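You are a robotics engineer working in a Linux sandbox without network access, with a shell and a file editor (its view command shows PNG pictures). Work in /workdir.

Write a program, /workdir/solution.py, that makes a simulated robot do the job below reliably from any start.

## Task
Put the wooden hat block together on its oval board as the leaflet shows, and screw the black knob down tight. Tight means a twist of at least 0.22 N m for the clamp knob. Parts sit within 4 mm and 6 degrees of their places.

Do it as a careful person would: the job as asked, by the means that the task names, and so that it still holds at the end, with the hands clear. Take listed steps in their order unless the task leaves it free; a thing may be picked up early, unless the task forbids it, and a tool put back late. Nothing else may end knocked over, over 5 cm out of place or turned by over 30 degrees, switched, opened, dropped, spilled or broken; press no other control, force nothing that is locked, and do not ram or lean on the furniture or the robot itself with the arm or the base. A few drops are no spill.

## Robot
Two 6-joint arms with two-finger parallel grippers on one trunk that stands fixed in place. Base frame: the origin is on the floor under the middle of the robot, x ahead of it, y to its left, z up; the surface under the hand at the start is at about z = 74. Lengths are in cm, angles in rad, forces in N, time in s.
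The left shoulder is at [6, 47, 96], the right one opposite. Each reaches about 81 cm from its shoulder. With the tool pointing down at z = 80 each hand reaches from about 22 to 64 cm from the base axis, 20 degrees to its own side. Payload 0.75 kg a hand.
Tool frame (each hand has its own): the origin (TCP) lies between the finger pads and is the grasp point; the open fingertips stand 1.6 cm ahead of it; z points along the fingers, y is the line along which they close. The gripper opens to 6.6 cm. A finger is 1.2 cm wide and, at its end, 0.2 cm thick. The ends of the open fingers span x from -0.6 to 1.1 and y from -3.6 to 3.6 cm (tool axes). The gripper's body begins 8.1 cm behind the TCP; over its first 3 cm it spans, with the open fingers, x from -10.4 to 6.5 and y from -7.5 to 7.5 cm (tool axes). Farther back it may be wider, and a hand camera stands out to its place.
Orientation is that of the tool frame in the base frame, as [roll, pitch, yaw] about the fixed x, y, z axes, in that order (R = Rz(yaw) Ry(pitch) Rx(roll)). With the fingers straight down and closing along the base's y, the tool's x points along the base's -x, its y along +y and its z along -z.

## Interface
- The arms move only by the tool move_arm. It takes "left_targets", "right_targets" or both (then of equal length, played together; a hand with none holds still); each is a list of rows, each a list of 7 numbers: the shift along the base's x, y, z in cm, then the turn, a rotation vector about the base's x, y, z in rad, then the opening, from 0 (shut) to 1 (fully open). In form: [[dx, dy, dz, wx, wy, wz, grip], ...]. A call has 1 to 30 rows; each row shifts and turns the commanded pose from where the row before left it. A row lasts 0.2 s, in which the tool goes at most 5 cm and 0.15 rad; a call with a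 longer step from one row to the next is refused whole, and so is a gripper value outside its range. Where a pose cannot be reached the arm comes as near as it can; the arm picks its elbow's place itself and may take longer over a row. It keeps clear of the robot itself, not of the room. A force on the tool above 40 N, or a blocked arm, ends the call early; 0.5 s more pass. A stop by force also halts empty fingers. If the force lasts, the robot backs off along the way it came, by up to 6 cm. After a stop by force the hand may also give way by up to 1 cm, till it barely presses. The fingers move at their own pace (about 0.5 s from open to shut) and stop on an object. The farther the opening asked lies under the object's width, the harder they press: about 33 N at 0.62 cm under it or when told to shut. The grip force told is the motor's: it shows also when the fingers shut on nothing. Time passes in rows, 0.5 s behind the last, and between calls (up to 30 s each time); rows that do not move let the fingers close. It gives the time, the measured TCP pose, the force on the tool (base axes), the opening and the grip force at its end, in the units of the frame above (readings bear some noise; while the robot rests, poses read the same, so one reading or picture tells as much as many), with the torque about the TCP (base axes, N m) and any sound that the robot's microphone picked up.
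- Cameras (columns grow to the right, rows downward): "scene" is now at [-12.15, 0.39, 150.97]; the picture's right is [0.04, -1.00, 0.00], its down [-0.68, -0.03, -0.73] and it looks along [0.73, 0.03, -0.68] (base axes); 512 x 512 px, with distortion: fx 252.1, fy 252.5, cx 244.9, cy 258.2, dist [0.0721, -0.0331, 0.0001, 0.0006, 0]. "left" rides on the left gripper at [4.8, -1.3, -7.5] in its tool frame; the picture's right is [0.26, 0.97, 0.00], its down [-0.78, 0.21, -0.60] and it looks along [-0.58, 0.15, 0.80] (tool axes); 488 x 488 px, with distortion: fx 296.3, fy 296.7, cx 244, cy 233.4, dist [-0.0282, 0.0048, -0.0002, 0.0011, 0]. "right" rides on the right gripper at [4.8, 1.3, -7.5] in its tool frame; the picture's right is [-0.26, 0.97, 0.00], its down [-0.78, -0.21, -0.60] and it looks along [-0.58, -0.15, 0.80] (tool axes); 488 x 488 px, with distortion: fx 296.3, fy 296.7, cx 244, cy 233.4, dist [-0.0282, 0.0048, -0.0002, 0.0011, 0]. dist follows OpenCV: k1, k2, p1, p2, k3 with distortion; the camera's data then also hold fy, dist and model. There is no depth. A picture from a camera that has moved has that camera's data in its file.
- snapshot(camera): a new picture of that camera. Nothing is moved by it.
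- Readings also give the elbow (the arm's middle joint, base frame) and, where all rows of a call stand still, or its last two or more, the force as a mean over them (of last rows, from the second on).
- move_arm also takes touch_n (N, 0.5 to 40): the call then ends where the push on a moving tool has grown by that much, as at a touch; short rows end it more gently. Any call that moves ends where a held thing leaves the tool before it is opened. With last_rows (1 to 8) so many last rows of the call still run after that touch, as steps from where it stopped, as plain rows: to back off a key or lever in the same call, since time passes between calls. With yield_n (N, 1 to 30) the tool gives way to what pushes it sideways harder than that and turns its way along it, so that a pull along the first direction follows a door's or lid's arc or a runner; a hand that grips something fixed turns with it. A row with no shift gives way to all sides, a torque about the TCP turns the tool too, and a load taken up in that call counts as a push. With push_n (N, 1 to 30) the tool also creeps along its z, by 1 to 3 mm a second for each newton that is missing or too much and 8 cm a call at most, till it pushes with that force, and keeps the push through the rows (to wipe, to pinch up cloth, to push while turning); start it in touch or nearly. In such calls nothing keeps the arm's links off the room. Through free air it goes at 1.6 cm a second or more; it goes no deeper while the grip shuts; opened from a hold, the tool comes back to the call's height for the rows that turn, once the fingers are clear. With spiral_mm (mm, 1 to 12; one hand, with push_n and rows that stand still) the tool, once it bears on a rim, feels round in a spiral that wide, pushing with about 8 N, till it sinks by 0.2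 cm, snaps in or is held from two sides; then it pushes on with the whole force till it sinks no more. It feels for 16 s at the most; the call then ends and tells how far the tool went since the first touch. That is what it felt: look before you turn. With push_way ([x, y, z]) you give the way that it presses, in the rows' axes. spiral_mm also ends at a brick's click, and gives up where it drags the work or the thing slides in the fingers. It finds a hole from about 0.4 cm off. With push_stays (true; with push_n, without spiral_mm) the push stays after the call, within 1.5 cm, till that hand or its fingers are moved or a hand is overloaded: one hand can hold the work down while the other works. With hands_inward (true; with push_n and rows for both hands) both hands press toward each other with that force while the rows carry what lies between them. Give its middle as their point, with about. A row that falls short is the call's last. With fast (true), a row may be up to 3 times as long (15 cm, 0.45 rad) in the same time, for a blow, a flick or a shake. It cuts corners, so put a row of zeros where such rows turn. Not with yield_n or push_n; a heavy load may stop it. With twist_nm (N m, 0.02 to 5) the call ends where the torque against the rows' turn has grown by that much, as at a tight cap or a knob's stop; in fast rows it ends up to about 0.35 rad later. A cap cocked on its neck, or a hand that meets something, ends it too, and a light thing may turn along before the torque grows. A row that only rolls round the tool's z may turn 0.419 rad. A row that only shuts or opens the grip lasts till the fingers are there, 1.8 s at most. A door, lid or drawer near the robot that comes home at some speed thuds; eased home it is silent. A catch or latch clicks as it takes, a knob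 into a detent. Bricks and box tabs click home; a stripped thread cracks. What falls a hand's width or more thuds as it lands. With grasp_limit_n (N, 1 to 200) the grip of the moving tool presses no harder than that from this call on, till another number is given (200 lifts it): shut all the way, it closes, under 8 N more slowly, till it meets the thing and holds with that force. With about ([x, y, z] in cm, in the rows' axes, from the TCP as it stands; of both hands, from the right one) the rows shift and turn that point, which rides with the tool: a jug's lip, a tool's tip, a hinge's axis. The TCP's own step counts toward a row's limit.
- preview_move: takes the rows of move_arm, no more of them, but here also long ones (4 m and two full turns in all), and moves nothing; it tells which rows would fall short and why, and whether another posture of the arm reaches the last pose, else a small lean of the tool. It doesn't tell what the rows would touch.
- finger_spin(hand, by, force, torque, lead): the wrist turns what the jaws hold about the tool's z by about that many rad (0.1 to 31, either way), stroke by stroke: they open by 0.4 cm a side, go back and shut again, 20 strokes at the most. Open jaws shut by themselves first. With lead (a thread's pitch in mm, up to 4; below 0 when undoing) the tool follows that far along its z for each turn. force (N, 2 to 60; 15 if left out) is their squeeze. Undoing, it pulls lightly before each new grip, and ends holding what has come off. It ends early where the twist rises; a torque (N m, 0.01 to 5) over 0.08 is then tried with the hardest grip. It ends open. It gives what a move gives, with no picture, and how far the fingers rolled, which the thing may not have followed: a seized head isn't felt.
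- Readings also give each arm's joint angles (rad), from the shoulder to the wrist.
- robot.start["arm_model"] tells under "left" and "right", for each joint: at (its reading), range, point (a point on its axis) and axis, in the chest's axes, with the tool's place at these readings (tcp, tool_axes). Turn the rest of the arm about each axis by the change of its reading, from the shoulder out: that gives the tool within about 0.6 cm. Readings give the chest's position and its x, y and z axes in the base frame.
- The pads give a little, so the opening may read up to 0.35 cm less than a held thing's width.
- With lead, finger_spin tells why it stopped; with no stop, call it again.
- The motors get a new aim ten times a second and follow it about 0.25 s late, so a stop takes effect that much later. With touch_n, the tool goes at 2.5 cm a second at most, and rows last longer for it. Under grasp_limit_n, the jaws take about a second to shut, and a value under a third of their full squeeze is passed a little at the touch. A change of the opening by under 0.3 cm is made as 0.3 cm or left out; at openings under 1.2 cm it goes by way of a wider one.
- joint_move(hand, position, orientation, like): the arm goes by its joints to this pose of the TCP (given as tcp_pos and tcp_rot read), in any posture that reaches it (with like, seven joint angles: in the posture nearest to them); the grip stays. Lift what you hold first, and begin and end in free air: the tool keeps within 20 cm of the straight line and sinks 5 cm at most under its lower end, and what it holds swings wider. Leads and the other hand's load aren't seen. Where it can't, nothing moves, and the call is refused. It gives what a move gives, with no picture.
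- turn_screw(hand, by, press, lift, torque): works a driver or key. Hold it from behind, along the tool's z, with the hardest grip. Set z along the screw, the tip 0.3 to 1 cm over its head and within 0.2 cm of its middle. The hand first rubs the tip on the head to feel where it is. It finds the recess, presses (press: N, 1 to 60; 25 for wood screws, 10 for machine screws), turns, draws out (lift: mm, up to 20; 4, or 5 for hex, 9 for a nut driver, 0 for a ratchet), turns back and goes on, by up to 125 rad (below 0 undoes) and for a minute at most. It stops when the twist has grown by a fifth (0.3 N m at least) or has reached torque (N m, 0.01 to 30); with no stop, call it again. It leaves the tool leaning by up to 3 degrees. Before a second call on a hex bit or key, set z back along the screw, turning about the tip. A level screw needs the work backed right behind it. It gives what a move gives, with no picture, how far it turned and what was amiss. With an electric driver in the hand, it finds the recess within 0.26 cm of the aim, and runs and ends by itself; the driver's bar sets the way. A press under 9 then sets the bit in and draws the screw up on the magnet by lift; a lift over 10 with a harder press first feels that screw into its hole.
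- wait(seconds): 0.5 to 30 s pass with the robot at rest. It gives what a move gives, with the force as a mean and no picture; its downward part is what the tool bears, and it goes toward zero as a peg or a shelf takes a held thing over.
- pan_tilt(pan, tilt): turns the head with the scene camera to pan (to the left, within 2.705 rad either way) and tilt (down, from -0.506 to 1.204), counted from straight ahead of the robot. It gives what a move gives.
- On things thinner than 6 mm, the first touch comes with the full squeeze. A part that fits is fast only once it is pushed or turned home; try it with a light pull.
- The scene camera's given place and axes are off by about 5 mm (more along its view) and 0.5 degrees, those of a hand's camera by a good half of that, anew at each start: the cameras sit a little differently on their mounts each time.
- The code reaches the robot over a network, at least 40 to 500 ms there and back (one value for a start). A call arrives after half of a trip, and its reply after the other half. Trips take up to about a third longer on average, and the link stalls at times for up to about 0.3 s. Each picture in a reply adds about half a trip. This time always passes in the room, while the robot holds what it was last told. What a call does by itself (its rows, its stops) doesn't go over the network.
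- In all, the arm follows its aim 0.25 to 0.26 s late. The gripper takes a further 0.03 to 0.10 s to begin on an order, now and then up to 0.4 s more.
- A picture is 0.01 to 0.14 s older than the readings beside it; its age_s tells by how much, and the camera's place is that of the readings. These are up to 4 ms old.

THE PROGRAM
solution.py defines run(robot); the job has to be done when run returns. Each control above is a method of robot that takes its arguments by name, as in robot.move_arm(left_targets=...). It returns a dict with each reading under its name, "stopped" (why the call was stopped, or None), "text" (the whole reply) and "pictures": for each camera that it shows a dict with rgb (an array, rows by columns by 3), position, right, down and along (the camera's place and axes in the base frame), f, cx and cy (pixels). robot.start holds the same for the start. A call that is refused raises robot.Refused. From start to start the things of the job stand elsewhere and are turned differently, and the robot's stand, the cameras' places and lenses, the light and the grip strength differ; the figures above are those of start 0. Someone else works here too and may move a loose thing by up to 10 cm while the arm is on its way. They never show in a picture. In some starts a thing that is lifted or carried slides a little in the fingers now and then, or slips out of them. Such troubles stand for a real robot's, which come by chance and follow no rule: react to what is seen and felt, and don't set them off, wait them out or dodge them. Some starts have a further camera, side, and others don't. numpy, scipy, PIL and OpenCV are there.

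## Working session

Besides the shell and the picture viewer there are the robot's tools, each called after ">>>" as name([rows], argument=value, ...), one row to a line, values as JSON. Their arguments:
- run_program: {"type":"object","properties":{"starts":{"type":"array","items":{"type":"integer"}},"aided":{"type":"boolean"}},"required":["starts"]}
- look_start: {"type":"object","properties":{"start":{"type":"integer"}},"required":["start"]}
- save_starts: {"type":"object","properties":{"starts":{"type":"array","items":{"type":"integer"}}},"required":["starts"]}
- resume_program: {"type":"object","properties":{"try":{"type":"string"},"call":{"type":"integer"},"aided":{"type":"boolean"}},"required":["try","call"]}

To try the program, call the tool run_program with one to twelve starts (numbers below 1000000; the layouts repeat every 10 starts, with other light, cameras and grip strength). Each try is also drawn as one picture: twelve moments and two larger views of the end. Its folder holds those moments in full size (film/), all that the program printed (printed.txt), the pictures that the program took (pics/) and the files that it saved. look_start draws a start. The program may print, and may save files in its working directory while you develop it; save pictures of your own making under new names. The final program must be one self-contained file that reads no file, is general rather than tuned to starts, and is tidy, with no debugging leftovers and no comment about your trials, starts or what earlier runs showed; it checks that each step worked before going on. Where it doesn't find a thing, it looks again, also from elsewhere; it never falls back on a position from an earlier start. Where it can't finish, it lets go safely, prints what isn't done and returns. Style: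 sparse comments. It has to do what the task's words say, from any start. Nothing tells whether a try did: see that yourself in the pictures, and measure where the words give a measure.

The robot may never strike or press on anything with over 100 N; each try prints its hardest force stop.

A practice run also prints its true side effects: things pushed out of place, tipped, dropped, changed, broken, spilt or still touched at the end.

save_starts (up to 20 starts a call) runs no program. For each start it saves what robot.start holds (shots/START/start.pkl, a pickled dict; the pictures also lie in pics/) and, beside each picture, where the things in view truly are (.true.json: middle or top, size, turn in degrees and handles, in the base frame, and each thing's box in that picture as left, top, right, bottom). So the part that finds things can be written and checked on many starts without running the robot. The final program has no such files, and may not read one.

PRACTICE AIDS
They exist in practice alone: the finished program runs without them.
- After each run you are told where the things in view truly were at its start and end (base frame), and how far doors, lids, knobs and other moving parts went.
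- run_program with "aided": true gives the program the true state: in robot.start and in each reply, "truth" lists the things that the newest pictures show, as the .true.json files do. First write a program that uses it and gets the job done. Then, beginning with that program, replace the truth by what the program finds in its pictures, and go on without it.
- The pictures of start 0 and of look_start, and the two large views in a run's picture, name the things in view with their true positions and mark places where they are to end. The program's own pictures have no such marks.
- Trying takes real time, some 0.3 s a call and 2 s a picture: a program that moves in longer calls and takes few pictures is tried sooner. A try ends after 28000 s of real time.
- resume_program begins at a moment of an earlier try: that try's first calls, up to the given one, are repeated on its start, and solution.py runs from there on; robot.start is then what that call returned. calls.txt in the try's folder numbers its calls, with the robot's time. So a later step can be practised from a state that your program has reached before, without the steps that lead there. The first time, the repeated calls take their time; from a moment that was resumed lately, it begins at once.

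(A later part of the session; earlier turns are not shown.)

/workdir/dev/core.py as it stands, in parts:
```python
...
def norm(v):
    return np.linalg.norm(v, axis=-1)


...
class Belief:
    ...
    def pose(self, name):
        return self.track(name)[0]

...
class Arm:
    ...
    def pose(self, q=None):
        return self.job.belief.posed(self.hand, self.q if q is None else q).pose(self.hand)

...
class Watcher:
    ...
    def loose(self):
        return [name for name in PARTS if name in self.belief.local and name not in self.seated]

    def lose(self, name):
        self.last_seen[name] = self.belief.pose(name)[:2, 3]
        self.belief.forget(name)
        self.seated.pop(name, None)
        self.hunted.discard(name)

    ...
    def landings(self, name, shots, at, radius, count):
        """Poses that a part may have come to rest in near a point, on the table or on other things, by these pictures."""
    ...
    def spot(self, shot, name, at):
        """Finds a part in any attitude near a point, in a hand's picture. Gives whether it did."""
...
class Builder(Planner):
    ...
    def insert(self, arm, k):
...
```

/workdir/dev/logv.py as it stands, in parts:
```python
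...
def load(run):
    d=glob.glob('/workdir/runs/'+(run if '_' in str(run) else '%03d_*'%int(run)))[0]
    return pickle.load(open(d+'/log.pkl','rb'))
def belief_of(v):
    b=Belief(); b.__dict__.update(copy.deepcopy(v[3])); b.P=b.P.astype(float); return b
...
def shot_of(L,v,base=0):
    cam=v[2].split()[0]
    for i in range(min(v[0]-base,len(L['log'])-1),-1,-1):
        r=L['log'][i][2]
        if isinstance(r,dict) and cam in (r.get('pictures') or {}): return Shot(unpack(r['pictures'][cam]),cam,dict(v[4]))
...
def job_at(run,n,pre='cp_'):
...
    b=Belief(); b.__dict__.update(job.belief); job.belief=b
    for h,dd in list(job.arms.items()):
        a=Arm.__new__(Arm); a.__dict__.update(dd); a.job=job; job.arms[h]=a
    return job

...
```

```bash
cd /workdir/dev; cat src/dbg.py; cat x_drop.py; cat build.py; cat smoke.py
```

```text
import pickle as _pk, os as _os, time as _tm, traceback as _tb, functools as _ft, sys as _sys
np.set_printoptions(precision=3, suppress=True, linewidth=200)
_NAMES={'block board':'board','long brim piece':'long','short brim piece':'short','crown side piece':'side','crown end piece':'end','centre block':'centre','dark crease bar':'bar','clamp knob':'knob'}
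_S=dict(n=0,log=[],job=None,truth=None,t0=_tm.time(),t=0)
def _slim(r):
    r=dict(r)
    if r.get('pictures'): r['pictures']={c:{**p,'rgb':cv2.imencode('.jpg',np.asarray(p['rgb'],np.uint8),[1,98,cv2.IMWRITE_JPEG_SAMPLING_FACTOR,cv2.IMWRITE_JPEG_SAMPLING_FACTOR_444])[1]} for c,p in r['pictures'].items()}
    return r
class _Rec:
    def __init__(s,r): s._r=r; s.start=r.start; s.Refused=r.Refused; _S['log'].append(('start',{},dict(r.start)))
    def __getattr__(s,n):
        if n.startswith('_'): raise AttributeError(n)
        def f(**k):
            _S['n']+=1
            try: r=getattr(s._r,n)(**k)
            except s.Refused as e:
                _S['log'].append((n,k,str(e))); _p('REFUSED',n,e); raise
            _S['log'].append((n,k,_slim(r))); _S['t']=r.get('time_s',_S['t'])
            if r.get('truth'): _S['truth']=r['truth']
            extra=[l[:200] for l in r['text'].split('\n') if l.strip() and not l.startswith(('left_','right_','chest','head','time')) and 'joints allow' not in l and n!='snapshot']
            extra=[l for l in extra if not l.startswith(('stops so far','stopped in'))]
            if r.get('stopped') or extra: _p('NOTE',n,(r.get('stopped') or '')[:100],extra[:4])
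            return r
        return f
_LOG=open('log.txt','w') if __name__!='core' else None
def _p(*a): print('%4d %6.1f'%(_S['n'],_S['t']),*a,file=_LOG,flush=True)
def _P(*a): _p(*a); print(_S['n'],*a)
def _f(m): return '(%.2f %.2f %.2f | %.1f %.1f %.1f)'%(*m[:3],*np.degrees(m[3:]))
def _xy(T): return '(%.1f %.1f %.1f %.0f)'%(*T[:3,3],np.degrees(np.arctan2(T[1,0],T[0,0])))
def _wrap(cls,name,after=None,before=None):
    if not hasattr(cls,name): return
    old=getattr(cls,name)
    def new(s,*a,**k):
        if before: before(s,*a,**k)
        r=old(s,*a,**k)
        if after: after(s,r,*a,**k)
        return r
    setattr(cls,name,new)
def _keep(job,shot,tag):
    _S.setdefault('views',[]).append((_S['n'],tag,shot.camera,copy.copy(job.belief).__dict__|dict(P=job.belief.P.astype(np.float32),slot=dict(job.belief.slot),local=dict(job.belief.local),carrier=dict(job.belief.carrier),joints=dict(job.belief.joints),offsets={h:v.copy() for h,v in job.belief.offsets.items()}),dict(job.gains)))
_fit=fit
def fit(belief,shot,names,widest=10.0):
    r=_fit(belief,shot,names,widest); _S['shares']=r[1]; return r
def _sh(): return ' '.join('%s:%.2f/%d'%(n.replace(' ',''),*v) for n,v in _S.get('shares',{}).items())
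_wrap(Job,'observe',lambda s,r,shot,names,*a:(_keep(s,shot,'observe'),_p('  observe',shot.camera[:5],_sh(),'AMISS %s'%r[1] if r[1] else '')))
_wrap(Job,'look',lambda s,r,c:_S.update(shot=r))
_wrap(Job,'inspect',lambda s,r,shot,name:(_keep(s,shot,'inspect'),_p('  inspect',name,_xy(s.belief.pose(name)))))
def _survey(s,r,*a):
    _keep(s,_S['shot'],'survey'); _p('survey',' '.join(n.replace(' ','')+_xy(s.belief.pose(n)) for n in bodies(s.belief) if n not in s.seated and s.belief.carrier[n] is None),'LOST %s'%s.lost() if s.lost() else '')
_wrap(Job,'survey',_survey)
_wrap(Job,'calibrate',lambda s,r,h:_p('calibrated',h,s.belief.offsets[h][:9],'sd',np.sqrt(np.diag(s.belief.P))[s.belief.slot[h]][:9],'mount',_f(gap(s.belief.local[h+' camera'],s.mounts[h]))))
def _appr(s,r,name,k,aside):
    r=r[0]; G=GRASPS[kind_of(name)][0][r[2]]
    _p('PICK',name,k,'aside' if aside else '','%.2f'%r[0],r[1],'at',apply(G,PINCH).round(1),'lean %.0f'%np.degrees(np.arcsin(G[2,0])),_xy(s.belief.pose(name)),'' if r[3] is None else 'stop '+_xy(r[3]))
_wrap(Job,'approach',_appr)
def _tmiss(s,name,k):
    tr=_S['truth'] or []; P=lambda t:frame(about(2,np.radians(t['yaw'])),[*t['centre'][:2],t['foot_top_z'][0]])
    b=[t for t in tr if t['name']=='block board']; ps=[t for t in tr if _NAMES.get(t['name'])==kind_of(name)]
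    if not b or not ps: return 'T?'
    B=frame(P(b[0])[:3,:3],[*b[0]['centre'][:2],74.2])
    if (B[:3,0]@s.belief.pose('board')[:3,0])<0: B=B@frame(about(2,np.pi))
    ms=[(gap(inv(B@seats_of(kind_of(name))[k])@P(t),np.eye(4)),t) for t in ps]; m,t=min(ms,key=lambda m:norm(m[0][:3]))
    if kind_of(name) in('centre','bar'): m[5]=(m[5]+np.pi/2)%np.pi-np.pi/2
    return 'T(%.2f %.2f %.2f | tilt %s yaw %.0f)'%(*m[:3],t.get('tilt'),np.degrees(m[5]))
_wrap(Job,'gauge',lambda s,r,shot,name,k,*a:(_keep(s,shot,'gauge'),_p('GAUGE',name,r,_f(s.miss(name,k)) if name in s.belief.local else '',_tmiss(s,name,k),_sh())))
_wrap(Job,'gather',lambda s,r,shot,*a:_keep(s,shot,'gather'))
_wrap(Job,'audit',lambda s,r,*a:_p('AUDIT',a,s.faults,' '.join(n.replace(' ','')+_f(s.miss(n,j)) for n,j in s.seated.items())))
_wrap(Job,'hunt',None,lambda s,n:_P('HUNT',n))
_wrap(Job,'push_down',None,lambda s,n:_P('PUSH',n))
_wrap(Job,'find_board',lambda s,r,shot:_p('FOUND BOARD',_xy(s.belief.pose('board'))))
_wrap(Job,'stroke',lambda s,r:_p('STROKE',r[0],len(r[1]),'lean %.0f'%np.degrees(np.arccos(-r[1][0,2,2]))))
_wrap(Job,'knob_height',lambda s,r,h:_p('KNOB est %.2f'%r,_tr('knob'),_tr('bar'),_f(s.miss(KNOB,0))))
_wrap(Job,'turn',lambda s,r,arm,*a:_p('TURN',r[0],np.round(r[1],2),'w',arm.width,s.reply[arm.hand+'_grasp_force'],_f(gap(arm.pose(),arm.pose(arm.aim)))))
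_Trouble_init=Trouble.__init__
def _ti(s,*a):
    _Trouble_init(s,*a); j=_S.get('job')
    _p('TROUBLE',a,[f.name for f in _tb.extract_stack() if f.name not in('new','_ti')][-7:],[(arm.load,_xy(j.belief.pose(arm.load)),arm.width) for arm in j.arms.values() if arm.load] if j else '')
Trouble.__init__=_ti
def _watch(s,r,arm):
    n=arm.load; k=min((0,1),key=lambda k:norm(s.miss(n,k)))
    _p('  held',n,'w %.2f'%arm.width,'in hand',_f(gap(s.belief.local[n],_S.get('held',s.belief.local[n]))),'slack',_f(s.belief.offsets[arm.hand][9:]),r,'miss',_f(s.miss(n,k)) if norm(s.miss(n,k)[:2])<5 else '')
_wrap(Job,'watch',_watch,lambda s,arm:_S.update(held=s.belief.local[arm.load].copy()))
_wrap(Arm,'settle',lambda s,r,goal,*a:_p('  settle',_S['n']-_S['n0'],_f(gap(s.pose(),goal)),'lag',(s.lag*1000).round()),lambda s,*a:_S.update(n0=_S['n']))
_wrap(Arm,'glide',lambda s,r,goal,*a,**k:_p('  glide',_f(gap(s.pose(),np.reshape(goal,(-1,4,4))[-1])),'F',s.job.reply[s.hand+'_force']))
_wrap(Arm,'rise',lambda s,r,*a:_p('  rise',_f(gap(s.pose(),s.pose(s.aim))),'lag',(s.lag*1000).round()))
_wrap(Arm,'grip',lambda s,r,o,**k:_p('  grip %.2f -> %.2f'%(o,s.width),s.job.reply[s.hand+'_grasp_force']))
def _pack(v):
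    if isinstance(v,Shot): return {'__shot__':{**v.__dict__,'image':cv2.imencode('.jpg',(v.image*.8+.5).clip(0,255).astype(np.uint8),[1,97,cv2.IMWRITE_JPEG_SAMPLING_FACTOR,cv2.IMWRITE_JPEG_SAMPLING_FACTOR_444])[1]}}
    if type(v) is dict: return {k:_pack(x) for k,x in v.items()}
    if type(v) in (list,tuple): return type(v)(_pack(x) for x in v)
    return v
def _unpack(v):
    if type(v) is dict and '__shot__' in v:
        s=Shot.__new__(Shot); s.__dict__.update(v['__shot__']); s.image=cv2.imdecode(s.image,1).astype(np.float32)/np.float32(.8); return s
    if type(v) is dict: return {k:_unpack(x) for k,x in v.items()}
    if type(v) in (list,tuple): return type(v)(_unpack(x) for x in v)
    return v
def _dump(s,file,**more):
    d={**s.__dict__,'robot':None,'reply':{k:v for k,v in s.reply.items() if k!='pictures'},'belief':s.belief.__dict__,
       'arms':{h:{k:v for k,v in a.__dict__.items() if k!='job'} for h,a in s.arms.items()},**more}
    d['lenses']={h:copy.copy(x) for h,x in s.lenses.items()}
    for x in d['lenses'].values(): x.image=x.image[:8,:8]
    try: _pk.dump(_pack(d),open(file%_S['n'],'wb'))
    except Exception as e: _p('NO CHECKPOINT',e)
def _core(s,name):
    if name not in s.belief.local: return ''
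    T=s.belief.pose(name); P=apply(T,SHAPES[kind_of(name)].A)
    return 'core %s tilt %.0f yaw %.0f'%(((P.min(0)+P.max(0))/2).round(1),np.degrees(np.arccos(np.clip(T[2,2],-1,1))),np.degrees(np.arctan2(T[1,0],T[0,0])))
def _trs(s,name):
    ts=[t for t in (_S['truth'] or []) if _NAMES.get(t['name'])==kind_of(name)]
    return ' '.join('T%s tilt %s yaw %s'%(t['centre'],t.get('tilt'),t['yaw']) for t in ts)
_wrap(Job,'spot',lambda s,r,shot,name,at:(_keep(s,shot,'spot'),_p('SPOT',name,r,_core(s,name),_trs(s,name))),lambda s,shot,name,at:_dump(s,'sp_%d.pkl',args=(shot,name,at),truth=_S['truth']))
def _checkpoint(s,*a):
    _S['job']=s; _dump(s,'cp_%d.pkl'); _p('CHECKPOINT',a,'real %.0f'%(_tm.time()-_S['t0']))
_wrap(Job,'advance',None,_checkpoint)
def _restore(robot,blob,n):
    job=Job.__new__(Job); job.__dict__.update(_unpack(_pk.loads(blob))); job.robot=robot
    b=Belief(); b.__dict__.update(job.belief); job.belief=b
    for h,d in list(job.arms.items()):
        a=Arm.__new__(Arm); a.sense=np.zeros(6); a.__dict__.update(d); a.job=job; job.arms[h]=a
    _S['n']=_S['base']=n; _S['job']=job; return job
def _tr(word):
    return [(t['foot_top_z'][0],t['yaw']) for t in (_S['truth'] or []) if word in t['name']]
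_main=run
def run(robot):
    try: _main(_Rec(robot))
    except Exception: print(''.join(l for l in _tb.format_exc().splitlines(True) if 'in new' not in l and 'r=old' not in l and '^^' not in l)[-900:])
    finally:
        _P('END t %.0f'%_S['t'],'real %.0f cpu %.0f'%(_tm.time()-_S['t0'],_tm.process_time()))
        _pk.dump(dict(log=_S['log'],views=_S.get('views',[]),base=_S.get('base',0)),open('log.pkl','wb'))
_RNG=np.random.default_rng()
_DROP=dict(p=dict(long=.35,short=.35,side=.35,end=.4,centre=.5,bar=.7,knob=.7),armed=False,n=0,max=7)
def _armdrop(s,r,name,*a):
    _DROP['armed']=_DROP['n']<_DROP['max'] and _RNG.random()<_DROP['p'][kind_of(name)]*(.4 if _DROP.get('last')==name else 1)
_wrap(Job,'pick',_armdrop)
_play=Arm.play
def _dplay(s,path,halting=False,**o):
    if s.load and _DROP['armed'] and len(path)>12 and any(f.name=='travel' for f in _tb.extract_stack()):
        _DROP['armed']=False; _DROP['n']+=1; _DROP['last']=s.load
        k=int(len(path)*_RNG.uniform(.35,1)); _play(s,path[:k-2],halting)
        s.opening=min(OPEN,s.span+.5); _play(s,path[k-2:k+1],halting); _p('DROPPED',s.load,k,len(path),_xy(s.job.belief.pose(s.load)))
        s.opening=0; _play(s,[s.aim]*4); return 'dropped'
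    return _play(s,path,halting,**o)
Arm.play=_dplay
def _notight(s): s.twist=.5
Job.tighten=_notight
import sys,glob
src=''.join(open(f).read() for f in sorted(glob.glob('/workdir/dev/src/[0-9]_*.py')))
open('/workdir/dev/core.py','w').write(src)
mode=sys.argv[1] if len(sys.argv)>1 else None
if mode=='final': open('/workdir/solution.py','w').write(src)
elif mode: open('/workdir/solution.py','w').write(src+'\n\n'+open('/workdir/dev/src/dbg.py').read()+''.join('\n\n'+open(f).read() for f in sys.argv[2:]))
import sys,os,pickle,glob,tempfile
src=open('/workdir/solution.py').read()
st=pickle.load(open(sorted(glob.glob('/workdir/shots/*/start.pkl'))[0],'rb'))
os.chdir(tempfile.mkdtemp())
class R:
    class Refused(Exception): pass
    start=st; n=0
    def __getattr__(s,n):
        def f(**k):
            R.n+=1
            if R.n>3: raise KeyboardInterrupt('smoke end')
            return {**st,'stopped':None,'text':''}
        return f
g={'__name__':'nowhere'}
exec(compile(src,'solution','exec'),g)
try: g['run'](R())
except KeyboardInterrupt as e: print('ok',e)
print(os.listdir('.'), open('log.txt').read()[:500] if os.path.exists('log.txt') else '')
```

```bash
cd /workdir/dev; python build.py dbg x_drop.py; python smoke.py | cut -c1-200; (time python mock.py 0) 2>&1 | tail -15 | cut -c1-220; cat mock.py; cat logv.py; cat ed.py; cat pr.sh; cat multi.py; ls ../runs | tail -12
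```

```text
4 END t 0 real 0 cpu 1
ok smoke end
['log.txt', 'cp_0.pkl', 'log.pkl']    0    0.0 CHECKPOINT () real 0
   1    0.0   glide (0.00 0.00 -6.08 | 0.0 0.0 0.0) F [-0.8, 0.6, 0.8]
   2    0.0   glide (0.00 0.00 -6.08 | 0.0 0.0 0.0) F [-0.8, 0.6, 0.8]
   3    0.0   glide (0.00 0.00 -6.08 | 0.0 0.0 0.0) F [-0.8, 0.6, 0.8]
   4    0.0 END t 0 real 0 cpu 1

0 robot 688s looks 129 cpu 33s OK ['short 2(41 -19)>(38 -13)', 'side 2(52 -21)>(41 -10)', 'end 2(62 -12)>(38 -7)', 'centre 1(41 -42)>(32 -4)', 'l/41']

real	0m33.432s
user	0m32.318s
sys	0m1.393s
import sys; sys.path.insert(0,'/workdir/dev')
from plansim import *
import core, traceback
def mock(job):
    job.rows=0; job.looks=0; job.out=[]
    def call(control,**k):
        for h,arm in job.arms.items():
            if h+'_targets' in k:
                job.rows+=len(k[h+'_targets'])+2.5; job.belief.joints[h]=arm.aim.copy()
                w=arm.opening if arm.opening>0 else job.want
                job.reply[h+'_grip_width']=w
        job.reply.update(stopped=None,text=''); return job.reply
    job.reply=dict(job.reply); job.call=call
    def look(c): job.looks+=1; return 1
    job.look=look; job.observe=lambda shot,names,*a:(set(names),set()); job.inspect=lambda *a:None
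    job.watch=lambda arm:(look(0),1)[1]; job.survey=lambda *a:(look(0),job.park()); job.calibrate=job.calibrated.add
    def gauge(shot,name,k,*a):
        job.belief.put(name,job.seat_pose(kind_of(name),k),SEATED,'board'); return True
    job.gauge=gauge
    P=job.pick
    def pick(name,plan,above):
        job.want=GRASPS[kind_of(name)][1][plan.grasp]-.1
        if plan.stop is not None: job.out.append('%s(%.0f %.0f)>(%.0f %.0f)'%(name,*job.belief.pose(name)[:2,3],*plan.stop[:2,3]))
        return P(name,plan,above)
    job.pick=pick
    def turn(arm,path,rows):
        arm.play(path[1:]); job.out.append('%s/%d'%(arm.hand[0],len(path))) if not getattr(job,'t0',0) else 0; job.t0=1; return len(path),[.5]
    job.turn=turn
    def ti(s,*a):
        job.out.append('!%s %s'%(a[0],[f.name for f in traceback.extract_stack()][-5:-1]))
    Trouble.__init__=ti
def perturb(job,a):
    rng=np.random.default_rng(int(a))
    for n in PARTS:
        for _ in range(20):
            T=job.belief.pose(n); T=shifted(frame(about(2,rng.normal(0,.4))@T[:3,:3],T[:3,3]),np.r_[rng.uniform(-5,5,2),0])
            sk=apply(T,SHAPES[kind_of(n)].skin)
            if job.terrain(n).shortfall(sk*(1,1,0)+TABLE*UP,np.zeros(len(sk)),1)<.1 and job.on_table(sk[:,:2],1).all() and min(norm(T[:2,3]-s[:2]) for s in SHOULDERS.values())<74:
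                job.belief.put(n,T,RESTING); break
if __name__=='__main__':
  core.print=lambda *a:None
  for a in sys.argv[1:]:
    start=int(a)%10; job=world(start); mock(job); t=time.time()
    if int(a)>=100: perturb(job,a)
    job.clear_view(); job.work()
    print(a,'robot %.0fs'%(job.rows*.2),'looks',job.looks,'cpu %.0fs'%(time.time()-t),'OK' if job.twist else 'FAIL',list(dict.fromkeys(job.out)),flush=True)
import sys; sys.path.insert(0,'/workdir/dev')
from dtools import *
def load(run):
    d=glob.glob('/workdir/runs/'+(run if '_' in str(run) else '%03d_*'%int(run)))[0]
    return pickle.load(open(d+'/log.pkl','rb'))
def belief_of(v):
    b=Belief(); b.__dict__.update(copy.deepcopy(v[3])); b.P=b.P.astype(float); return b
def unpack(p): return p if np.ndim(p['rgb'])==3 else {**p,'rgb':cv2.imdecode(p['rgb'],1)}
def shot_of(L,v,base=0):
    cam=v[2].split()[0]
    for i in range(min(v[0]-base,len(L['log'])-1),-1,-1):
        r=L['log'][i][2]
        if isinstance(r,dict) and cam in (r.get('pictures') or {}): return Shot(unpack(r['pictures'][cam]),cam,dict(v[4]))
def tile(ims,cols,path):
    h=max(i.shape[0] for i in ims); w=max(i.shape[1] for i in ims)
    out=np.zeros((h*((len(ims)+cols-1)//cols),w*cols,3),np.uint8)
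    for k,i in enumerate(ims): out[k//cols*h:k//cols*h+i.shape[0],k%cols*w:k%cols*w+i.shape[1]]=i
    cv2.imwrite(path,out[...,::-1])
if __name__=='__main__':
    L=load(sys.argv[1]); want=[int(a) for a in sys.argv[2].split(',')]; scale=float(sys.argv[3]) if len(sys.argv)>3 else 1.3
    base=L.get('base',0); ims=[]
    for n in want:
        vs=[v for v in L['views'] if v[0]<=n]; v=vs[-1]
        im=overlay(belief_of(v),shot_of(L,v,base),scale=scale); cv2.putText(im,'%d %s'%(v[0],v[1]),(5,20),0,.6,(255,255,0),2); ims.append(im)
    tile(ims,min(len(ims),3 if len(ims)>4 else 2),'/tmp/v.png')
def job_at(run,n,pre='cp_'):
    d='/workdir/runs/'+run; cps=sorted(int(f.split(pre)[1][:-4]) for f in glob.glob(d+'/'+pre+'*.pkl')); c=max(x for x in cps if x<=n)
    job=Job.__new__(Job); job.__dict__.update(unshot(pickle.load(open(f'{d}/{pre}{c}.pkl','rb'))))
    b=Belief(); b.__dict__.update(job.belief); job.belief=b
    for h,dd in list(job.arms.items()):
        a=Arm.__new__(Arm); a.__dict__.update(dd); a.job=job; job.arms[h]=a
    return job

def unshot(v):
    if type(v) is dict and '__shot__' in v:
        s=Shot.__new__(Shot); s.__dict__.update(v['__shot__']); s.image=s.image.astype(np.float32) if s.image.ndim==3 else cv2.imdecode(s.image,1).astype(np.float32)/np.float32(.8); return s
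    if type(v) is dict: return {k:unshot(x) for k,x in v.items()}
    if type(v) in (list,tuple): return type(v)(unshot(x) for x in v)
    return v
B,V,M,J,D=('/workdir/dev/src/'+f for f in ('1_base.py','2_vision.py','3_motion.py','4_job.py','dbg.py'))
def sub(path, old, new, n=1):
    s=open(path).read(); assert s.count(old)==n,(path,old,s.count(old)); open(path,'w').write(s.replace(old,new))
def between(path,a,b,new):
    s=open(path).read(); i=s.index(a); j=s.index(b,i); open(path,'w').write(s[:i]+new+s[j:])
#!/bin/bash
# pr.sh RUN [from_call] [to_call]
f=$(ls -d /workdir/runs/$1 2>/dev/null || ls -d /workdir/runs/$(printf %03d $1)_*)/log.txt
awk -v a=${2:-0} -v b=${3:-99999} '{if ($1+0>0) n=$1+0; if (n>=a && n<=b) print}' $f | grep -v "observe\|  plan\|survey\|  rise" | sed 's/slack ([^)]*)//; s/  */ /g' | cut -c1-${4:-170}
import sys; sys.path.insert(0,'/workdir/dev')
from logv import *
ims=[]; scale=float(sys.argv[1]); cache={}
for a in sys.argv[2:]:
    run,ns=a.split(':'); L=cache.setdefault(run,None) or load(run); cache[run]=L
    for n in ns.split(','):
        raw=n.endswith('r'); n=int(n.rstrip('r'))
        v=[v for v in L['views'] if v[0]<=n][-1]
        im=overlay(belief_of(v),shot_of(L,v,L.get('base',0)),scale=scale,names=['finger left'] if raw else None); cv2.putText(im,'%s %d %s'%(run[4:],v[0],v[1]),(5,20),0,.6,(255,255,0),2); ims.append(im)
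tile(ims,min(len(ims),3 if len(ims)>4 or len(ims)==3 else 2),'/tmp/v.png')
029_start4
029_start5
029_start6
029_start7
030_start0
030_start11
030_start15
030_start16
030_start17
030_start3
030_start8
030_start9
```

```bash
cd /workdir/dev; ls ../runs/030_start0 | head -30; cat > /tmp/t1.py <<'E'
import sys; sys.path.insert(0,'/workdir/dev')
from logv import *
import time
run='030_start0'
job=job_at(run,9999); L=load(run)
print(job.__dict__.keys())
job.calibrated={'left','right'}
v=[v for v in L['views'] if v[1]=='inspect'][-1]; print(v[0])
shot=shot_of(L,v); b=belief_of(v); job.belief=b
name=min(job.loose(),key=lambda n:norm(job.belief.pose(n)[:3,3]-job.belief.pose(v[2].split()[0])[:3,3])); print(name,job.belief.pose(name)[:3,3])
job.lose(name); job.dropped.add(name)
t=time.time(); g=job.landings(name,[job.scene],job.last_seen[name],22,3); print([x[:3,3] for x in g],time.time()-t)
t=time.time(); print(job.spot(shot,name,g[0][:2,3]),job.belief.pose(name)[:3,3] if name in job.belief.local else None,job.dropped,time.time()-t)
E
python /tmp/t1.py 2>&1 | tail -12 | cut -c1-300
```

```text
calls.txt
cp_0.pkl
cp_102.pkl
cp_122.pkl
cp_189.pkl
cp_220.pkl
cp_240.pkl
cp_26.pkl
cp_272.pkl
cp_303.pkl
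cp_326.pkl
cp_360.pkl
cp_391.pkl
cp_409.pkl
cp_446.pkl
cp_472.pkl
cp_476.pkl
cp_70.pkl
film
film.png
log.pkl
log.txt
pics
printed.txt
solution.py
dict_keys(['robot', 'reply', 'belief', 'gains', 'mounts', 'edge', 'seated', 'dropped', 'refuted', 'last_seen', 'checked', 'scene', 'scene_before', 'hunted', 'arms', 'lenses', 'calibrated', 'chance', 'faults', 'mended', 'twist', 'suspect'])
480
knob 1 [45.222 50.855 74.   ]
[array([45.685, 51.308, 76.005]), array([45.667, 51.318, 76.005]), array([45.681, 51.295, 76.005])] 0.8001372814178467
True [45.227 50.744 74.   ] set() 1.7548363208770752
```

>>> run_program(starts=[0,3,8,9,11,15,16,17], aided=true)

```text
start 0: the program ran to its end; ended at 839 s after 362 calls; force stops 0; side effects: none; picture: runs/031_start0/film.png
truly, at the start (base frame, cm): block board middle [46.6, 10.0, 80.8], turned 170.0 degrees; long brim piece middle [31.6, 38.8, 75.1], turned -90.0 degrees; long brim piece middle [31.0, -21.0, 75.1], turned -87.0 degrees; short brim piece middle [43.1, 38.8, 75.1], turned -174.0 degrees; short brim piece middle [41.2, -19.4, 75.1], turned -177.0 degrees; crown side piece middle [62.1, 47.4, 78.6], turned -94.0 degrees; crown side piece middle [51.6, -20.9, 78.6], turned -75.0 degrees; crown end piece middle [53.5, 31.6, 78.2], turned -132.0 degrees; crown end piece middle [62.4, -12.1, 78.2], turned -25.0 degrees; centre block middle [41.4, -41.5, 78.2], turned 80.0 degrees; dark crease bar middle [49.3, 59.5, 75.0], turned -165.0 degrees; clamp knob middle [44.9, 51.2, 75.0], turned 27.0 degrees
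truly, at the end (base frame, cm): block board middle [46.6, 10.0, 80.8], turned 170.0 degrees; long brim piece middle [48.2, 18.6, 76.9], turned 171.0 degrees; long brim piece middle [45.2, 1.4, 76.9], turned -10.0 degrees; short brim piece middle [36.2, 11.8, 76.9], turned 170.0 degrees; short brim piece middle [57.2, 8.1, 76.9], turned -10.0 degrees; crown side piece middle [61.8, 34.1, 76.5], turned -100.0 degrees; crown side piece middle [46.0, 5.1, 80.4], turned -10.0 degrees; crown end piece middle [51.7, 32.6, 78.2], turned -112.0 degrees; crown end piece middle [62.4, -12.1, 78.2], turned -25.0 degrees; centre block middle [41.4, -41.5, 78.2], turned 80.0 degrees; dark crease bar middle [49.3, 59.5, 75.0], turned -165.0 degrees; clamp knob middle [44.9, 51.2, 75.0], turned 27.0 degrees
Taking it up afresh: the long brim piece left the fingers.
57 HUNT long 1
Taking it up afresh: the short brim piece left the fingers.
148 HUNT short 2
Taking it up afresh: the crown side piece left the fingers.
281 HUNT side 1
Taking it up afresh: the crown side piece left the fingers.
Taking it up afresh: no crown side piece is within reach.
Taking it up afresh: no crown side piece is within reach.
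Taking it up afresh: no crown side piece is within reach.
Taking it up afresh: no crown side piece is within reach.
Taking it up afresh: no crown side piece is within reach.
Taking it up afresh: no crown side piece is within reach.
Taking it up afresh: no crown side piece is within reach.
Taking it up afresh: no crown side piece is within reach.
Taking it up afresh: no crown side piece is within reach.
Taking it up afresh: no crown side piece is within reach.
Not done: a crown side piece is not in its place; a crown end piece is not in its place; a crown end piece is not in its place; a centre block is not in its place; a crease bar is not in its place; a clamp knob is not in its place; the knob is not known to be tight.
362 END t 839 real 837 cpu 93

start 3: the program ran to its end; ended at 1283 s after 631 calls; force stops 0; side effects: none; picture: runs/031_start3/film.png
truly, at the start (base frame, cm): block board middle [48.7, 4.5, 80.8], turned -91.0 degrees; long brim piece middle [35.3, 40.2, 75.1], turned -88.0 degrees; long brim piece middle [34.3, -28.3, 75.1], turned 99.0 degrees; short brim piece middle [44.9, 32.4, 75.1], turned -179.0 degrees; short brim piece middle [45.6, -21.0, 75.1], turned 176.0 degrees; crown side piece middle [62.9, 34.7, 78.6], turned -79.0 degrees; crown side piece middle [65.3, -30.6, 78.6], turned -150.0 degrees; crown end piece middle [69.5, 20.8, 78.2], turned -83.0 degrees; crown end piece middle [53.7, -17.8, 78.2], turned -90.0 degrees; centre block middle [54.1, -42.8, 78.2], turned 164.0 degrees; dark crease bar middle [53.5, 32.8, 75.0], turned -92.0 degrees; clamp knob middle [43.9, 48.1, 75.0], turned 77.0 degrees
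truly, at the end (base frame, cm): block board middle [53.6, 8.9, 80.8], turned -91.0 degrees; long brim piece middle [62.4, 8.7, 76.9], turned 89.0 degrees; long brim piece middle [44.8, 9.1, 76.9], turned -91.0 degrees; short brim piece middle [53.7, 19.6, 76.9], turned 89.0 degrees; short brim piece middle [53.4, -1.8, 76.9], turned -91.0 degrees; crown side piece middle [48.4, 9.0, 80.4], turned -90.0 degrees; crown side piece middle [58.8, 8.8, 80.4], turned 90.0 degrees; crown end piece middle [53.8, 2.3, 80.0], turned -90.0 degrees; crown end piece middle [53.8, 15.5, 80.0], turned 90.0 degrees; centre block middle [43.2, -20.1, 76.4], turned -128.0 degrees; dark crease bar middle [53.7, 33.2, 75.0], turned -90.0 degrees; clamp knob middle [43.9, 48.1, 75.0], turned 77.0 degrees
Taking it up afresh: the board has been moved.
Taking it up afresh: the short brim piece left the fingers.
154 HUNT short 1
Taking it up afresh: the left arm does not reach.
Taking it up afresh: the crown end piece left the fingers.
384 HUNT end 2
Taking it up afresh: the crown end piece left the fingers.
467 HUNT end 1
Taking it up afresh: the crown end piece left the fingers.
517 HUNT end 1
Taking it up afresh: the centre block left the fingers.
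566 HUNT centre 1
Taking it up afresh: the centre block left the fingers.
589 HUNT centre 1
Taking it up afresh: no centre block is within reach.
Taking it up afresh: no centre block is within reach.
Taking it up afresh: no centre block is within reach.
Taking it up afresh: no centre block is within reach.
Taking it up afresh: no centre block is within reach.
Taking it up afresh: no centre block is within reach.
Taking it up afresh: no centre block is within reach.
Not done: a centre block is not in its place; a crease bar is not in its place; a clamp knob is not in its place; the knob is not known to be tight.
631 END t 1282 real 1371 cpu 158

start 8: the program ran to its end; ended at 650 s after 306 calls; force stops 0; side effects: none; picture: runs/031_start8/film.png
truly, at the start (base frame, cm): block board middle [42.3, 15.1, 80.8], turned -91.0 degrees; long brim piece middle [30.6, 44.7, 75.1], turned -86.0 degrees; long brim piece middle [31.3, -15.1, 75.1], turned -100.0 degrees; short brim piece middle [40.9, 41.7, 75.1], turned -177.0 degrees; short brim piece middle [51.4, -8.0, 75.1], turned 99.0 degrees; crown side piece middle [61.6, 48.1, 78.6], turned 96.0 degrees; crown side piece middle [55.4, -23.1, 78.6], turned -98.0 degrees; crown end piece middle [61.9, 25.4, 78.2], turned -63.0 degrees; crown end piece middle [75.8, -22.8, 78.2], turned -170.0 degrees; centre block middle [44.7, -27.7, 78.2], turned 56.0 degrees; dark crease bar middle [52.6, 48.4, 75.0], turned -92.0 degrees; clamp knob middle [39.5, 63.9, 75.0], turned -178.0 degrees
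truly, at the end (base frame, cm): block board middle [42.3, 15.1, 80.8], turned -91.0 degrees; long brim piece middle [51.1, 15.0, 76.9], turned 89.0 degrees; long brim piece middle [33.6, 15.3, 76.9], turned -90.0 degrees; short brim piece middle [42.3, 4.4, 76.9], turned -91.0 degrees; short brim piece middle [41.7, 9.3, 80.2], turned 117.0 degrees; crown side piece middle [61.6, 48.1, 78.6], turned 96.0 degrees; crown side piece middle [55.4, -23.1, 78.6], turned -98.0 degrees; crown end piece middle [61.9, 25.4, 78.2], turned -63.0 degrees; crown end piece middle [75.8, -22.8, 78.2], turned -170.0 degrees; centre block middle [44.7, -27.7, 78.2], turned 56.0 degrees; dark crease bar middle [52.6, 48.4, 75.0], turned -92.0 degrees; clamp knob middle [39.5, 63.9, 75.0], turned -178.0 degrees
Taking it up afresh: the short brim piece left the fingers.
147 HUNT short 2
Taking it up afresh: a short brim piece is nowhere to be seen.
204 HUNT short 2
Taking it up afresh: the short brim piece is not where it was.
230 HUNT short 2
Taking it up afresh: no short brim piece is within reach.
Taking it up afresh: no short brim piece is within reach.
Taking it up afresh: no short brim piece is within reach.
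Taking it up afresh: no short brim piece is within reach.
Taking it up afresh: no short brim piece is within reach.
Taking it up afresh: no short brim piece is within reach.
Taking it up afresh: no short brim piece is within reach.
Not done: a short brim piece is not in its place; a crown side piece is not in its place; a crown side piece is not in its place; a crown end piece is not in its place; a crown end piece is not in its place; a centre block is not in its place; a crease bar is not in its place; a clamp knob is not in its place; the knob is not known to be tight.
306 END t 650 real 713 cpu 126

start 9: the program ran to its end; ended at 1984 s after 889 calls; force stops 0; side effects: hb key on the floor; picture: runs/031_start9/film.png
truly, at the start (base frame, cm): block board middle [50.5, 15.0, 80.8], turned -90.0 degrees; long brim piece middle [44.9, 60.0, 75.1], turned 167.0 degrees; long brim piece middle [35.6, -21.0, 75.1], turned -97.0 degrees; short brim piece middle [43.8, 40.6, 75.1], turned 178.0 degrees; short brim piece middle [49.5, -28.7, 75.1], turned 167.0 degrees; crown side piece middle [63.6, 49.2, 78.6], turned -105.0 degrees; crown side piece middle [68.2, -27.1, 78.6], turned -160.0 degrees; crown end piece middle [69.7, 32.1, 78.2], turned 10.0 degrees; crown end piece middle [65.4, -5.4, 78.2], turned -59.0 degrees; centre block middle [49.4, -9.3, 78.2], turned 81.0 degrees; dark crease bar middle [53.6, 42.8, 75.0], turned -88.0 degrees; clamp knob middle [32.5, 33.4, 75.0], turned 170.0 degrees
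truly, at the end (base frame, cm): block board middle [42.9, 10.5, 80.8], turned -95.0 degrees; long brim piece middle [51.7, 9.7, 76.9], turned 85.0 degrees; long brim piece middle [34.2, 11.2, 76.9], turned -95.0 degrees; short brim piece middle [43.9, 21.1, 76.9], turned 85.0 degrees; short brim piece middle [42.0, -0.1, 76.9], turned -95.0 degrees; crown side piece middle [48.2, 10.1, 80.4], turned 85.0 degrees; crown side piece middle [37.8, 11.0, 80.4], turned -95.0 degrees; crown end piece middle [43.6, 16.4, 80.0], turned 86.0 degrees; crown end piece middle [42.4, 4.3, 80.0], turned -95.0 degrees; dark crease bar middle [53.6, 42.8, 75.0], turned -88.0 degrees; clamp knob middle [32.5, 33.4, 75.0], turned 170.0 degrees
Taking it up afresh: the left hand's camera does not see the board.
Taking it up afresh: the long brim piece left the fingers.
53 HUNT long 2
Taking it up afresh: the centre block does not go in.
Taking it up afresh: the centre block does not go in.
Taking it up afresh: the centre block does not go in.
Taking it up afresh: the centre block does not go in.
Taking it up afresh: the centre block left the fingers.
751 HUNT centre 1
787 HUNT bar 1
Taking it up afresh: the centre block is not where it was.
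816 HUNT centre 1
Taking it up afresh: the centre block is not where it was.
843 HUNT centre 1
Taking it up afresh: the centre block is not where it was.
876 HUNT centre 1
Not done: a crown end piece is not in its place; a centre block is not in its place; a crease bar is not in its place; a clamp knob is not in its place; the knob is not known to be tight.
889 END t 1984 real 2154 cpu 220

start 11: the program ran to its end; ended at 862 s after 422 calls; force stops 1, the hardest at 40 N; side effects: none; picture: runs/031_start11/film.png
truly, at the start (base frame, cm): block board middle [45.5, 0.0, 80.8], turned -90.0 degrees; long brim piece middle [31.7, 31.0, 75.1], turned -87.0 degrees; long brim piece middle [31.2, -34.4, 75.1], turned -94.0 degrees; short brim piece middle [42.6, 27.8, 75.1], turned -170.0 degrees; short brim piece middle [43.4, -26.9, 75.1], turned -155.0 degrees; crown side piece middle [60.8, 36.3, 78.6], turned -85.0 degrees; crown side piece middle [73.2, -27.6, 78.6], turned 7.0 degrees; crown end piece middle [64.4, 10.4, 78.2], turned -104.0 degrees; crown end piece middle [57.5, -21.4, 78.2], turned -68.0 degrees; centre block middle [58.0, -32.7, 78.2], turned 151.0 degrees; dark crease bar middle [56.6, 21.3, 75.0], turned 2.0 degrees; clamp knob middle [50.8, 35.7, 75.0], turned -86.0 degrees
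truly, at the end (base frame, cm): block board middle [45.5, 0.0, 80.8], turned -90.0 degrees; long brim piece middle [36.7, 0.1, 76.9], turned -90.0 degrees; long brim piece middle [54.3, 0.0, 76.9], turned 90.0 degrees; short brim piece middle [45.5, 10.7, 76.9], turned 89.0 degrees; short brim piece middle [45.5, -10.7, 76.9], turned -90.0 degrees; crown side piece middle [40.3, 0.0, 80.4], turned -90.0 degrees; crown side piece middle [50.7, 0.0, 80.4], turned 90.0 degrees; crown end piece middle [67.4, 29.0, 76.4], turned -41.0 degrees; crown end piece middle [45.7, -6.7, 80.0], turned -90.0 degrees; centre block middle [45.9, -29.4, 78.2], turned 106.0 degrees; dark crease bar middle [55.8, 20.9, 75.0], turned 1.0 degrees; clamp knob middle [50.8, 35.7, 75.0], turned -86.0 degrees
Taking it up afresh: the crown side piece left the fingers.
155 HUNT side 2
Taking it up afresh: the crown end piece left the fingers.
245 HUNT end 2
Taking it up afresh: the crown end piece left the fingers.
279 HUNT end 1
Taking it up afresh: the centre block left the fingers.
299 HUNT centre 1
Taking it up afresh: the crown end piece left the fingers.
330 HUNT end 1
Taking it up afresh: no crown end piece is within reach.
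Taking it up afresh: no crown end piece is within reach.
Taking it up afresh: no crown end piece is within reach.
Taking it up afresh: no crown end piece is within reach.
Taking it up afresh: no crown end piece is within reach.
Taking it up afresh: no crown end piece is within reach.
Taking it up afresh: no crown end piece is within reach.
Taking it up afresh: no crown end piece is within reach.
Taking it up afresh: no crown end piece is within reach.
Taking it up afresh: no crown end piece is within reach.
Not done: a crown end piece is not in its place; a centre block is not in its place; a crease bar is not in its place; a clamp knob is not in its place; the knob is not known to be tight.
422 END t 862 real 927 cpu 126

start 15: the program ran to its end; ended at 874 s after 410 calls; force stops 0; side effects: none; picture: runs/031_start15/film.png
truly, at the start (base frame, cm): block board middle [49.6, 6.3, 80.8], turned -88.0 degrees; long brim piece middle [33.6, 38.5, 75.1], turned 93.0 degrees; long brim piece middle [34.6, -29.3, 75.1], turned 89.0 degrees; short brim piece middle [43.5, 34.0, 75.1], turned 2.0 degrees; short brim piece middle [45.1, -24.7, 75.1], turned -179.0 degrees; crown side piece middle [64.7, 53.0, 78.6], turned 73.0 degrees; crown side piece middle [59.7, -19.2, 78.6], turned 37.0 degrees; crown end piece middle [66.0, 33.8, 78.2], turned -110.0 degrees; crown end piece middle [69.2, 6.1, 78.2], turned 29.0 degrees; centre block middle [60.8, -36.3, 78.2], turned 25.0 degrees; dark crease bar middle [55.9, 34.3, 75.0], turned -68.0 degrees; clamp knob middle [47.8, 51.1, 75.0], turned 83.0 degrees
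truly, at the end (base frame, cm): block board middle [49.6, 6.3, 80.8], turned -88.0 degrees; long brim piece middle [58.4, 6.6, 76.9], turned 92.0 degrees; long brim piece middle [40.8, 6.0, 76.9], turned -88.0 degrees; short brim piece middle [49.2, 16.9, 76.9], turned 92.0 degrees; short brim piece middle [50.1, -4.4, 76.9], turned -88.0 degrees; crown side piece middle [44.4, 6.1, 80.4], turned -87.0 degrees; crown side piece middle [54.9, 6.5, 80.4], turned 93.0 degrees; crown end piece middle [50.2, -0.3, 80.0], turned -87.0 degrees; crown end piece middle [64.7, 35.2, 76.7], turned -176.0 degrees; centre block middle [60.8, -36.3, 78.2], turned 25.0 degrees; dark crease bar middle [55.9, 34.2, 75.0], turned -68.0 degrees; clamp knob middle [47.8, 51.1, 75.0], turned 83.0 degrees
Taking it up afresh: the long brim piece left the fingers.
89 HUNT long 1
Taking it up afresh: the crown end piece left the fingers.
362 HUNT end 2
Taking it up afresh: no crown end piece is within reach.
Taking it up afresh: no crown end piece is within reach.
Taking it up afresh: no crown end piece is within reach.
Taking it up afresh: no crown end piece is within reach.
Taking it up afresh: no crown end piece is within reach.
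Taking it up afresh: no crown end piece is within reach.
Taking it up afresh: no crown end piece is within reach.
Taking it up afresh: no crown end piece is within reach.
Taking it up afresh: no crown end piece is within reach.
Not done: a crown end piece is not in its place; a centre block is not in its place; a crease bar is not in its place; a clamp knob is not in its place; the knob is not known to be tight.
410 END t 873 real 918 cpu 91

start 16: the program ran to its end; ended at 889 s after 412 calls; force stops 12, the hardest at 40 N; side effects: none; picture: runs/031_start16/film.png
truly, at the start (base frame, cm): block board middle [44.5, 7.6, 80.8], turned -91.0 degrees; long brim piece middle [29.4, 41.7, 75.1], turned -87.0 degrees; long brim piece middle [31.0, -24.6, 75.1], turned -98.0 degrees; short brim piece middle [39.3, 32.7, 75.1], turned -177.0 degrees; short brim piece middle [50.1, -18.7, 75.1], turned 47.0 degrees; crown side piece middle [59.4, 46.2, 78.6], turned -98.0 degrees; crown side piece middle [67.8, -24.9, 78.6], turned -104.0 degrees; crown end piece middle [41.8, 51.7, 78.2], turned 93.0 degrees; crown end piece middle [63.7, 10.7, 78.2], turned -123.0 degrees; centre block middle [46.8, -37.2, 78.2], turned 55.0 degrees; dark crease bar middle [49.3, 40.4, 75.0], turned -104.0 degrees; clamp knob middle [51.7, 27.4, 75.0], turned -144.0 degrees
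truly, at the end (base frame, cm): block board middle [44.5, 7.6, 80.8], turned -91.0 degrees; long brim piece middle [53.2, 7.4, 76.9], turned 89.0 degrees; long brim piece middle [35.7, 7.7, 76.9], turned -91.0 degrees; short brim piece middle [44.7, 18.1, 76.9], turned 89.0 degrees; short brim piece middle [44.2, -3.1, 76.9], turned -91.0 degrees; crown side piece middle [44.4, 29.4, 76.5], turned -4.0 degrees; crown side piece middle [39.3, 7.7, 80.4], turned -91.0 degrees; crown end piece middle [41.8, 51.7, 78.2], turned 93.0 degrees; crown end piece middle [63.7, 10.7, 78.2], turned -123.0 degrees; centre block middle [46.8, -37.2, 78.2], turned 55.0 degrees; dark crease bar middle [49.6, 43.9, 75.0], turned -103.0 degrees; clamp knob middle [54.5, 25.5, 75.4], turned -116.0 degrees
Taking it up afresh: the long brim piece left the fingers.
46 HUNT long 2
50 HUNT knob 1
Taking it up afresh: the short brim piece left the fingers.
180 HUNT short 2
Taking it up afresh: the right arm is held up on its way.
Taking it up afresh: the right arm is held up on its way.
Taking it up afresh: the crown side piece left the fingers.
317 HUNT side 1
Taking it up afresh: no crown side piece is within reach.
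Taking it up afresh: no crown side piece is within reach.
Taking it up afresh: no crown side piece is within reach.
Taking it up afresh: no crown side piece is within reach.
Taking it up afresh: no crown side piece is within reach.
Taking it up afresh: no crown side piece is within reach.
Taking it up afresh: no crown side piece is within reach.
Taking it up afresh: no crown side piece is within reach.
Taking it up afresh: no crown side piece is within reach.
Taking it up afresh: no crown side piece is within reach.
Not done: a crown side piece is not in its place; a crown end piece is not in its place; a crown end piece is not in its place; a centre block is not in its place; a crease bar is not in its place; a clamp knob is not in its place; the knob is not known to be tight.
412 END t 889 real 943 cpu 129

start 17: the program ran to its end; ended at 1058 s after 433 calls; force stops 0; side effects: none; picture: runs/031_start17/film.png
truly, at the start (base frame, cm): block board middle [48.0, -3.2, 80.8], turned 177.0 degrees; long brim piece middle [29.9, 35.5, 75.1], turned -89.0 degrees; long brim piece middle [31.6, -31.3, 75.1], turned -90.0 degrees; short brim piece middle [39.5, 25.2, 75.1], turned -179.0 degrees; short brim piece middle [56.4, -48.9, 75.1], turned -163.0 degrees; crown side piece middle [59.0, 32.4, 78.6], turned -92.0 degrees; crown side piece middle [68.3, -31.0, 78.6], turned 177.0 degrees; crown end piece middle [53.8, 16.7, 78.2], turned -124.0 degrees; crown end piece middle [42.9, -23.3, 78.2], turned 93.0 degrees; centre block middle [44.4, -40.9, 78.2], turned -130.0 degrees; dark crease bar middle [48.6, 28.5, 75.0], turned -89.0 degrees; clamp knob middle [48.7, 47.4, 75.0], turned 45.0 degrees; leaflet middle [76.2,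 4.0, 87.3], turned -91.0 degrees
truly, at the end (base frame, cm): block board middle [47.9, -3.4, 80.8], turned 176.0 degrees; long brim piece middle [48.5, 5.3, 76.9], turned 175.0 degrees; long brim piece middle [47.1, -12.1, 76.9], turned -4.0 degrees; short brim piece middle [58.5, -4.1, 76.9], turned -4.0 degrees; short brim piece middle [37.2, -2.7, 76.9], turned 176.0 degrees; crown side piece middle [48.1, 1.8, 80.4], turned 177.0 degrees; crown side piece middle [54.5, -23.1, 76.6], turned 177.0 degrees; crown end piece middle [53.8, 16.7, 78.2], turned -124.0 degrees; crown end piece middle [42.9, -23.3, 78.2], turned 93.0 degrees; centre block middle [44.4, -40.9, 78.2], turned -130.0 degrees; dark crease bar middle [49.6, 26.3, 75.0], turned -99.0 degrees; clamp knob middle [48.7, 47.4, 75.0], turned 45.0 degrees
Taking it up afresh: the long brim piece left the fingers.
46 HUNT long 2
Taking it up afresh: the short brim piece left the fingers.
156 HUNT short 2
Taking it up afresh: the short brim piece left the fingers.
224 HUNT short 2
Taking it up afresh: the crown side piece left the fingers.
275 HUNT side 2
Taking it up afresh: the crown side piece left the fingers.
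298 HUNT side 2
Taking it up afresh: the crown side piece left the fingers.
344 HUNT side 1
Taking it up afresh: no crown side piece is within reach.
Taking it up afresh: no crown side piece is within reach.
Taking it up afresh: no crown side piece is within reach.
Taking it up afresh: no crown side piece is within reach.
Taking it up afresh: no crown side piece is within reach.
Taking it up afresh: no crown side piece is within reach.
Taking it up afresh: no crown side piece is within reach.
Taking it up afresh: no crown side piece is within reach.
Taking it up afresh: no crown side piece is within reach.
Taking it up afresh: no crown side piece is within reach.
Not done: a crown side piece is not in its place; a crown end piece is not in its place; a crown end piece is not in its place; a centre block is not in its place; a crease bar is not in its place; a clamp knob is not in its place; the knob is not known to be tight.
433 END t 1058 real 1076 cpu 122
```

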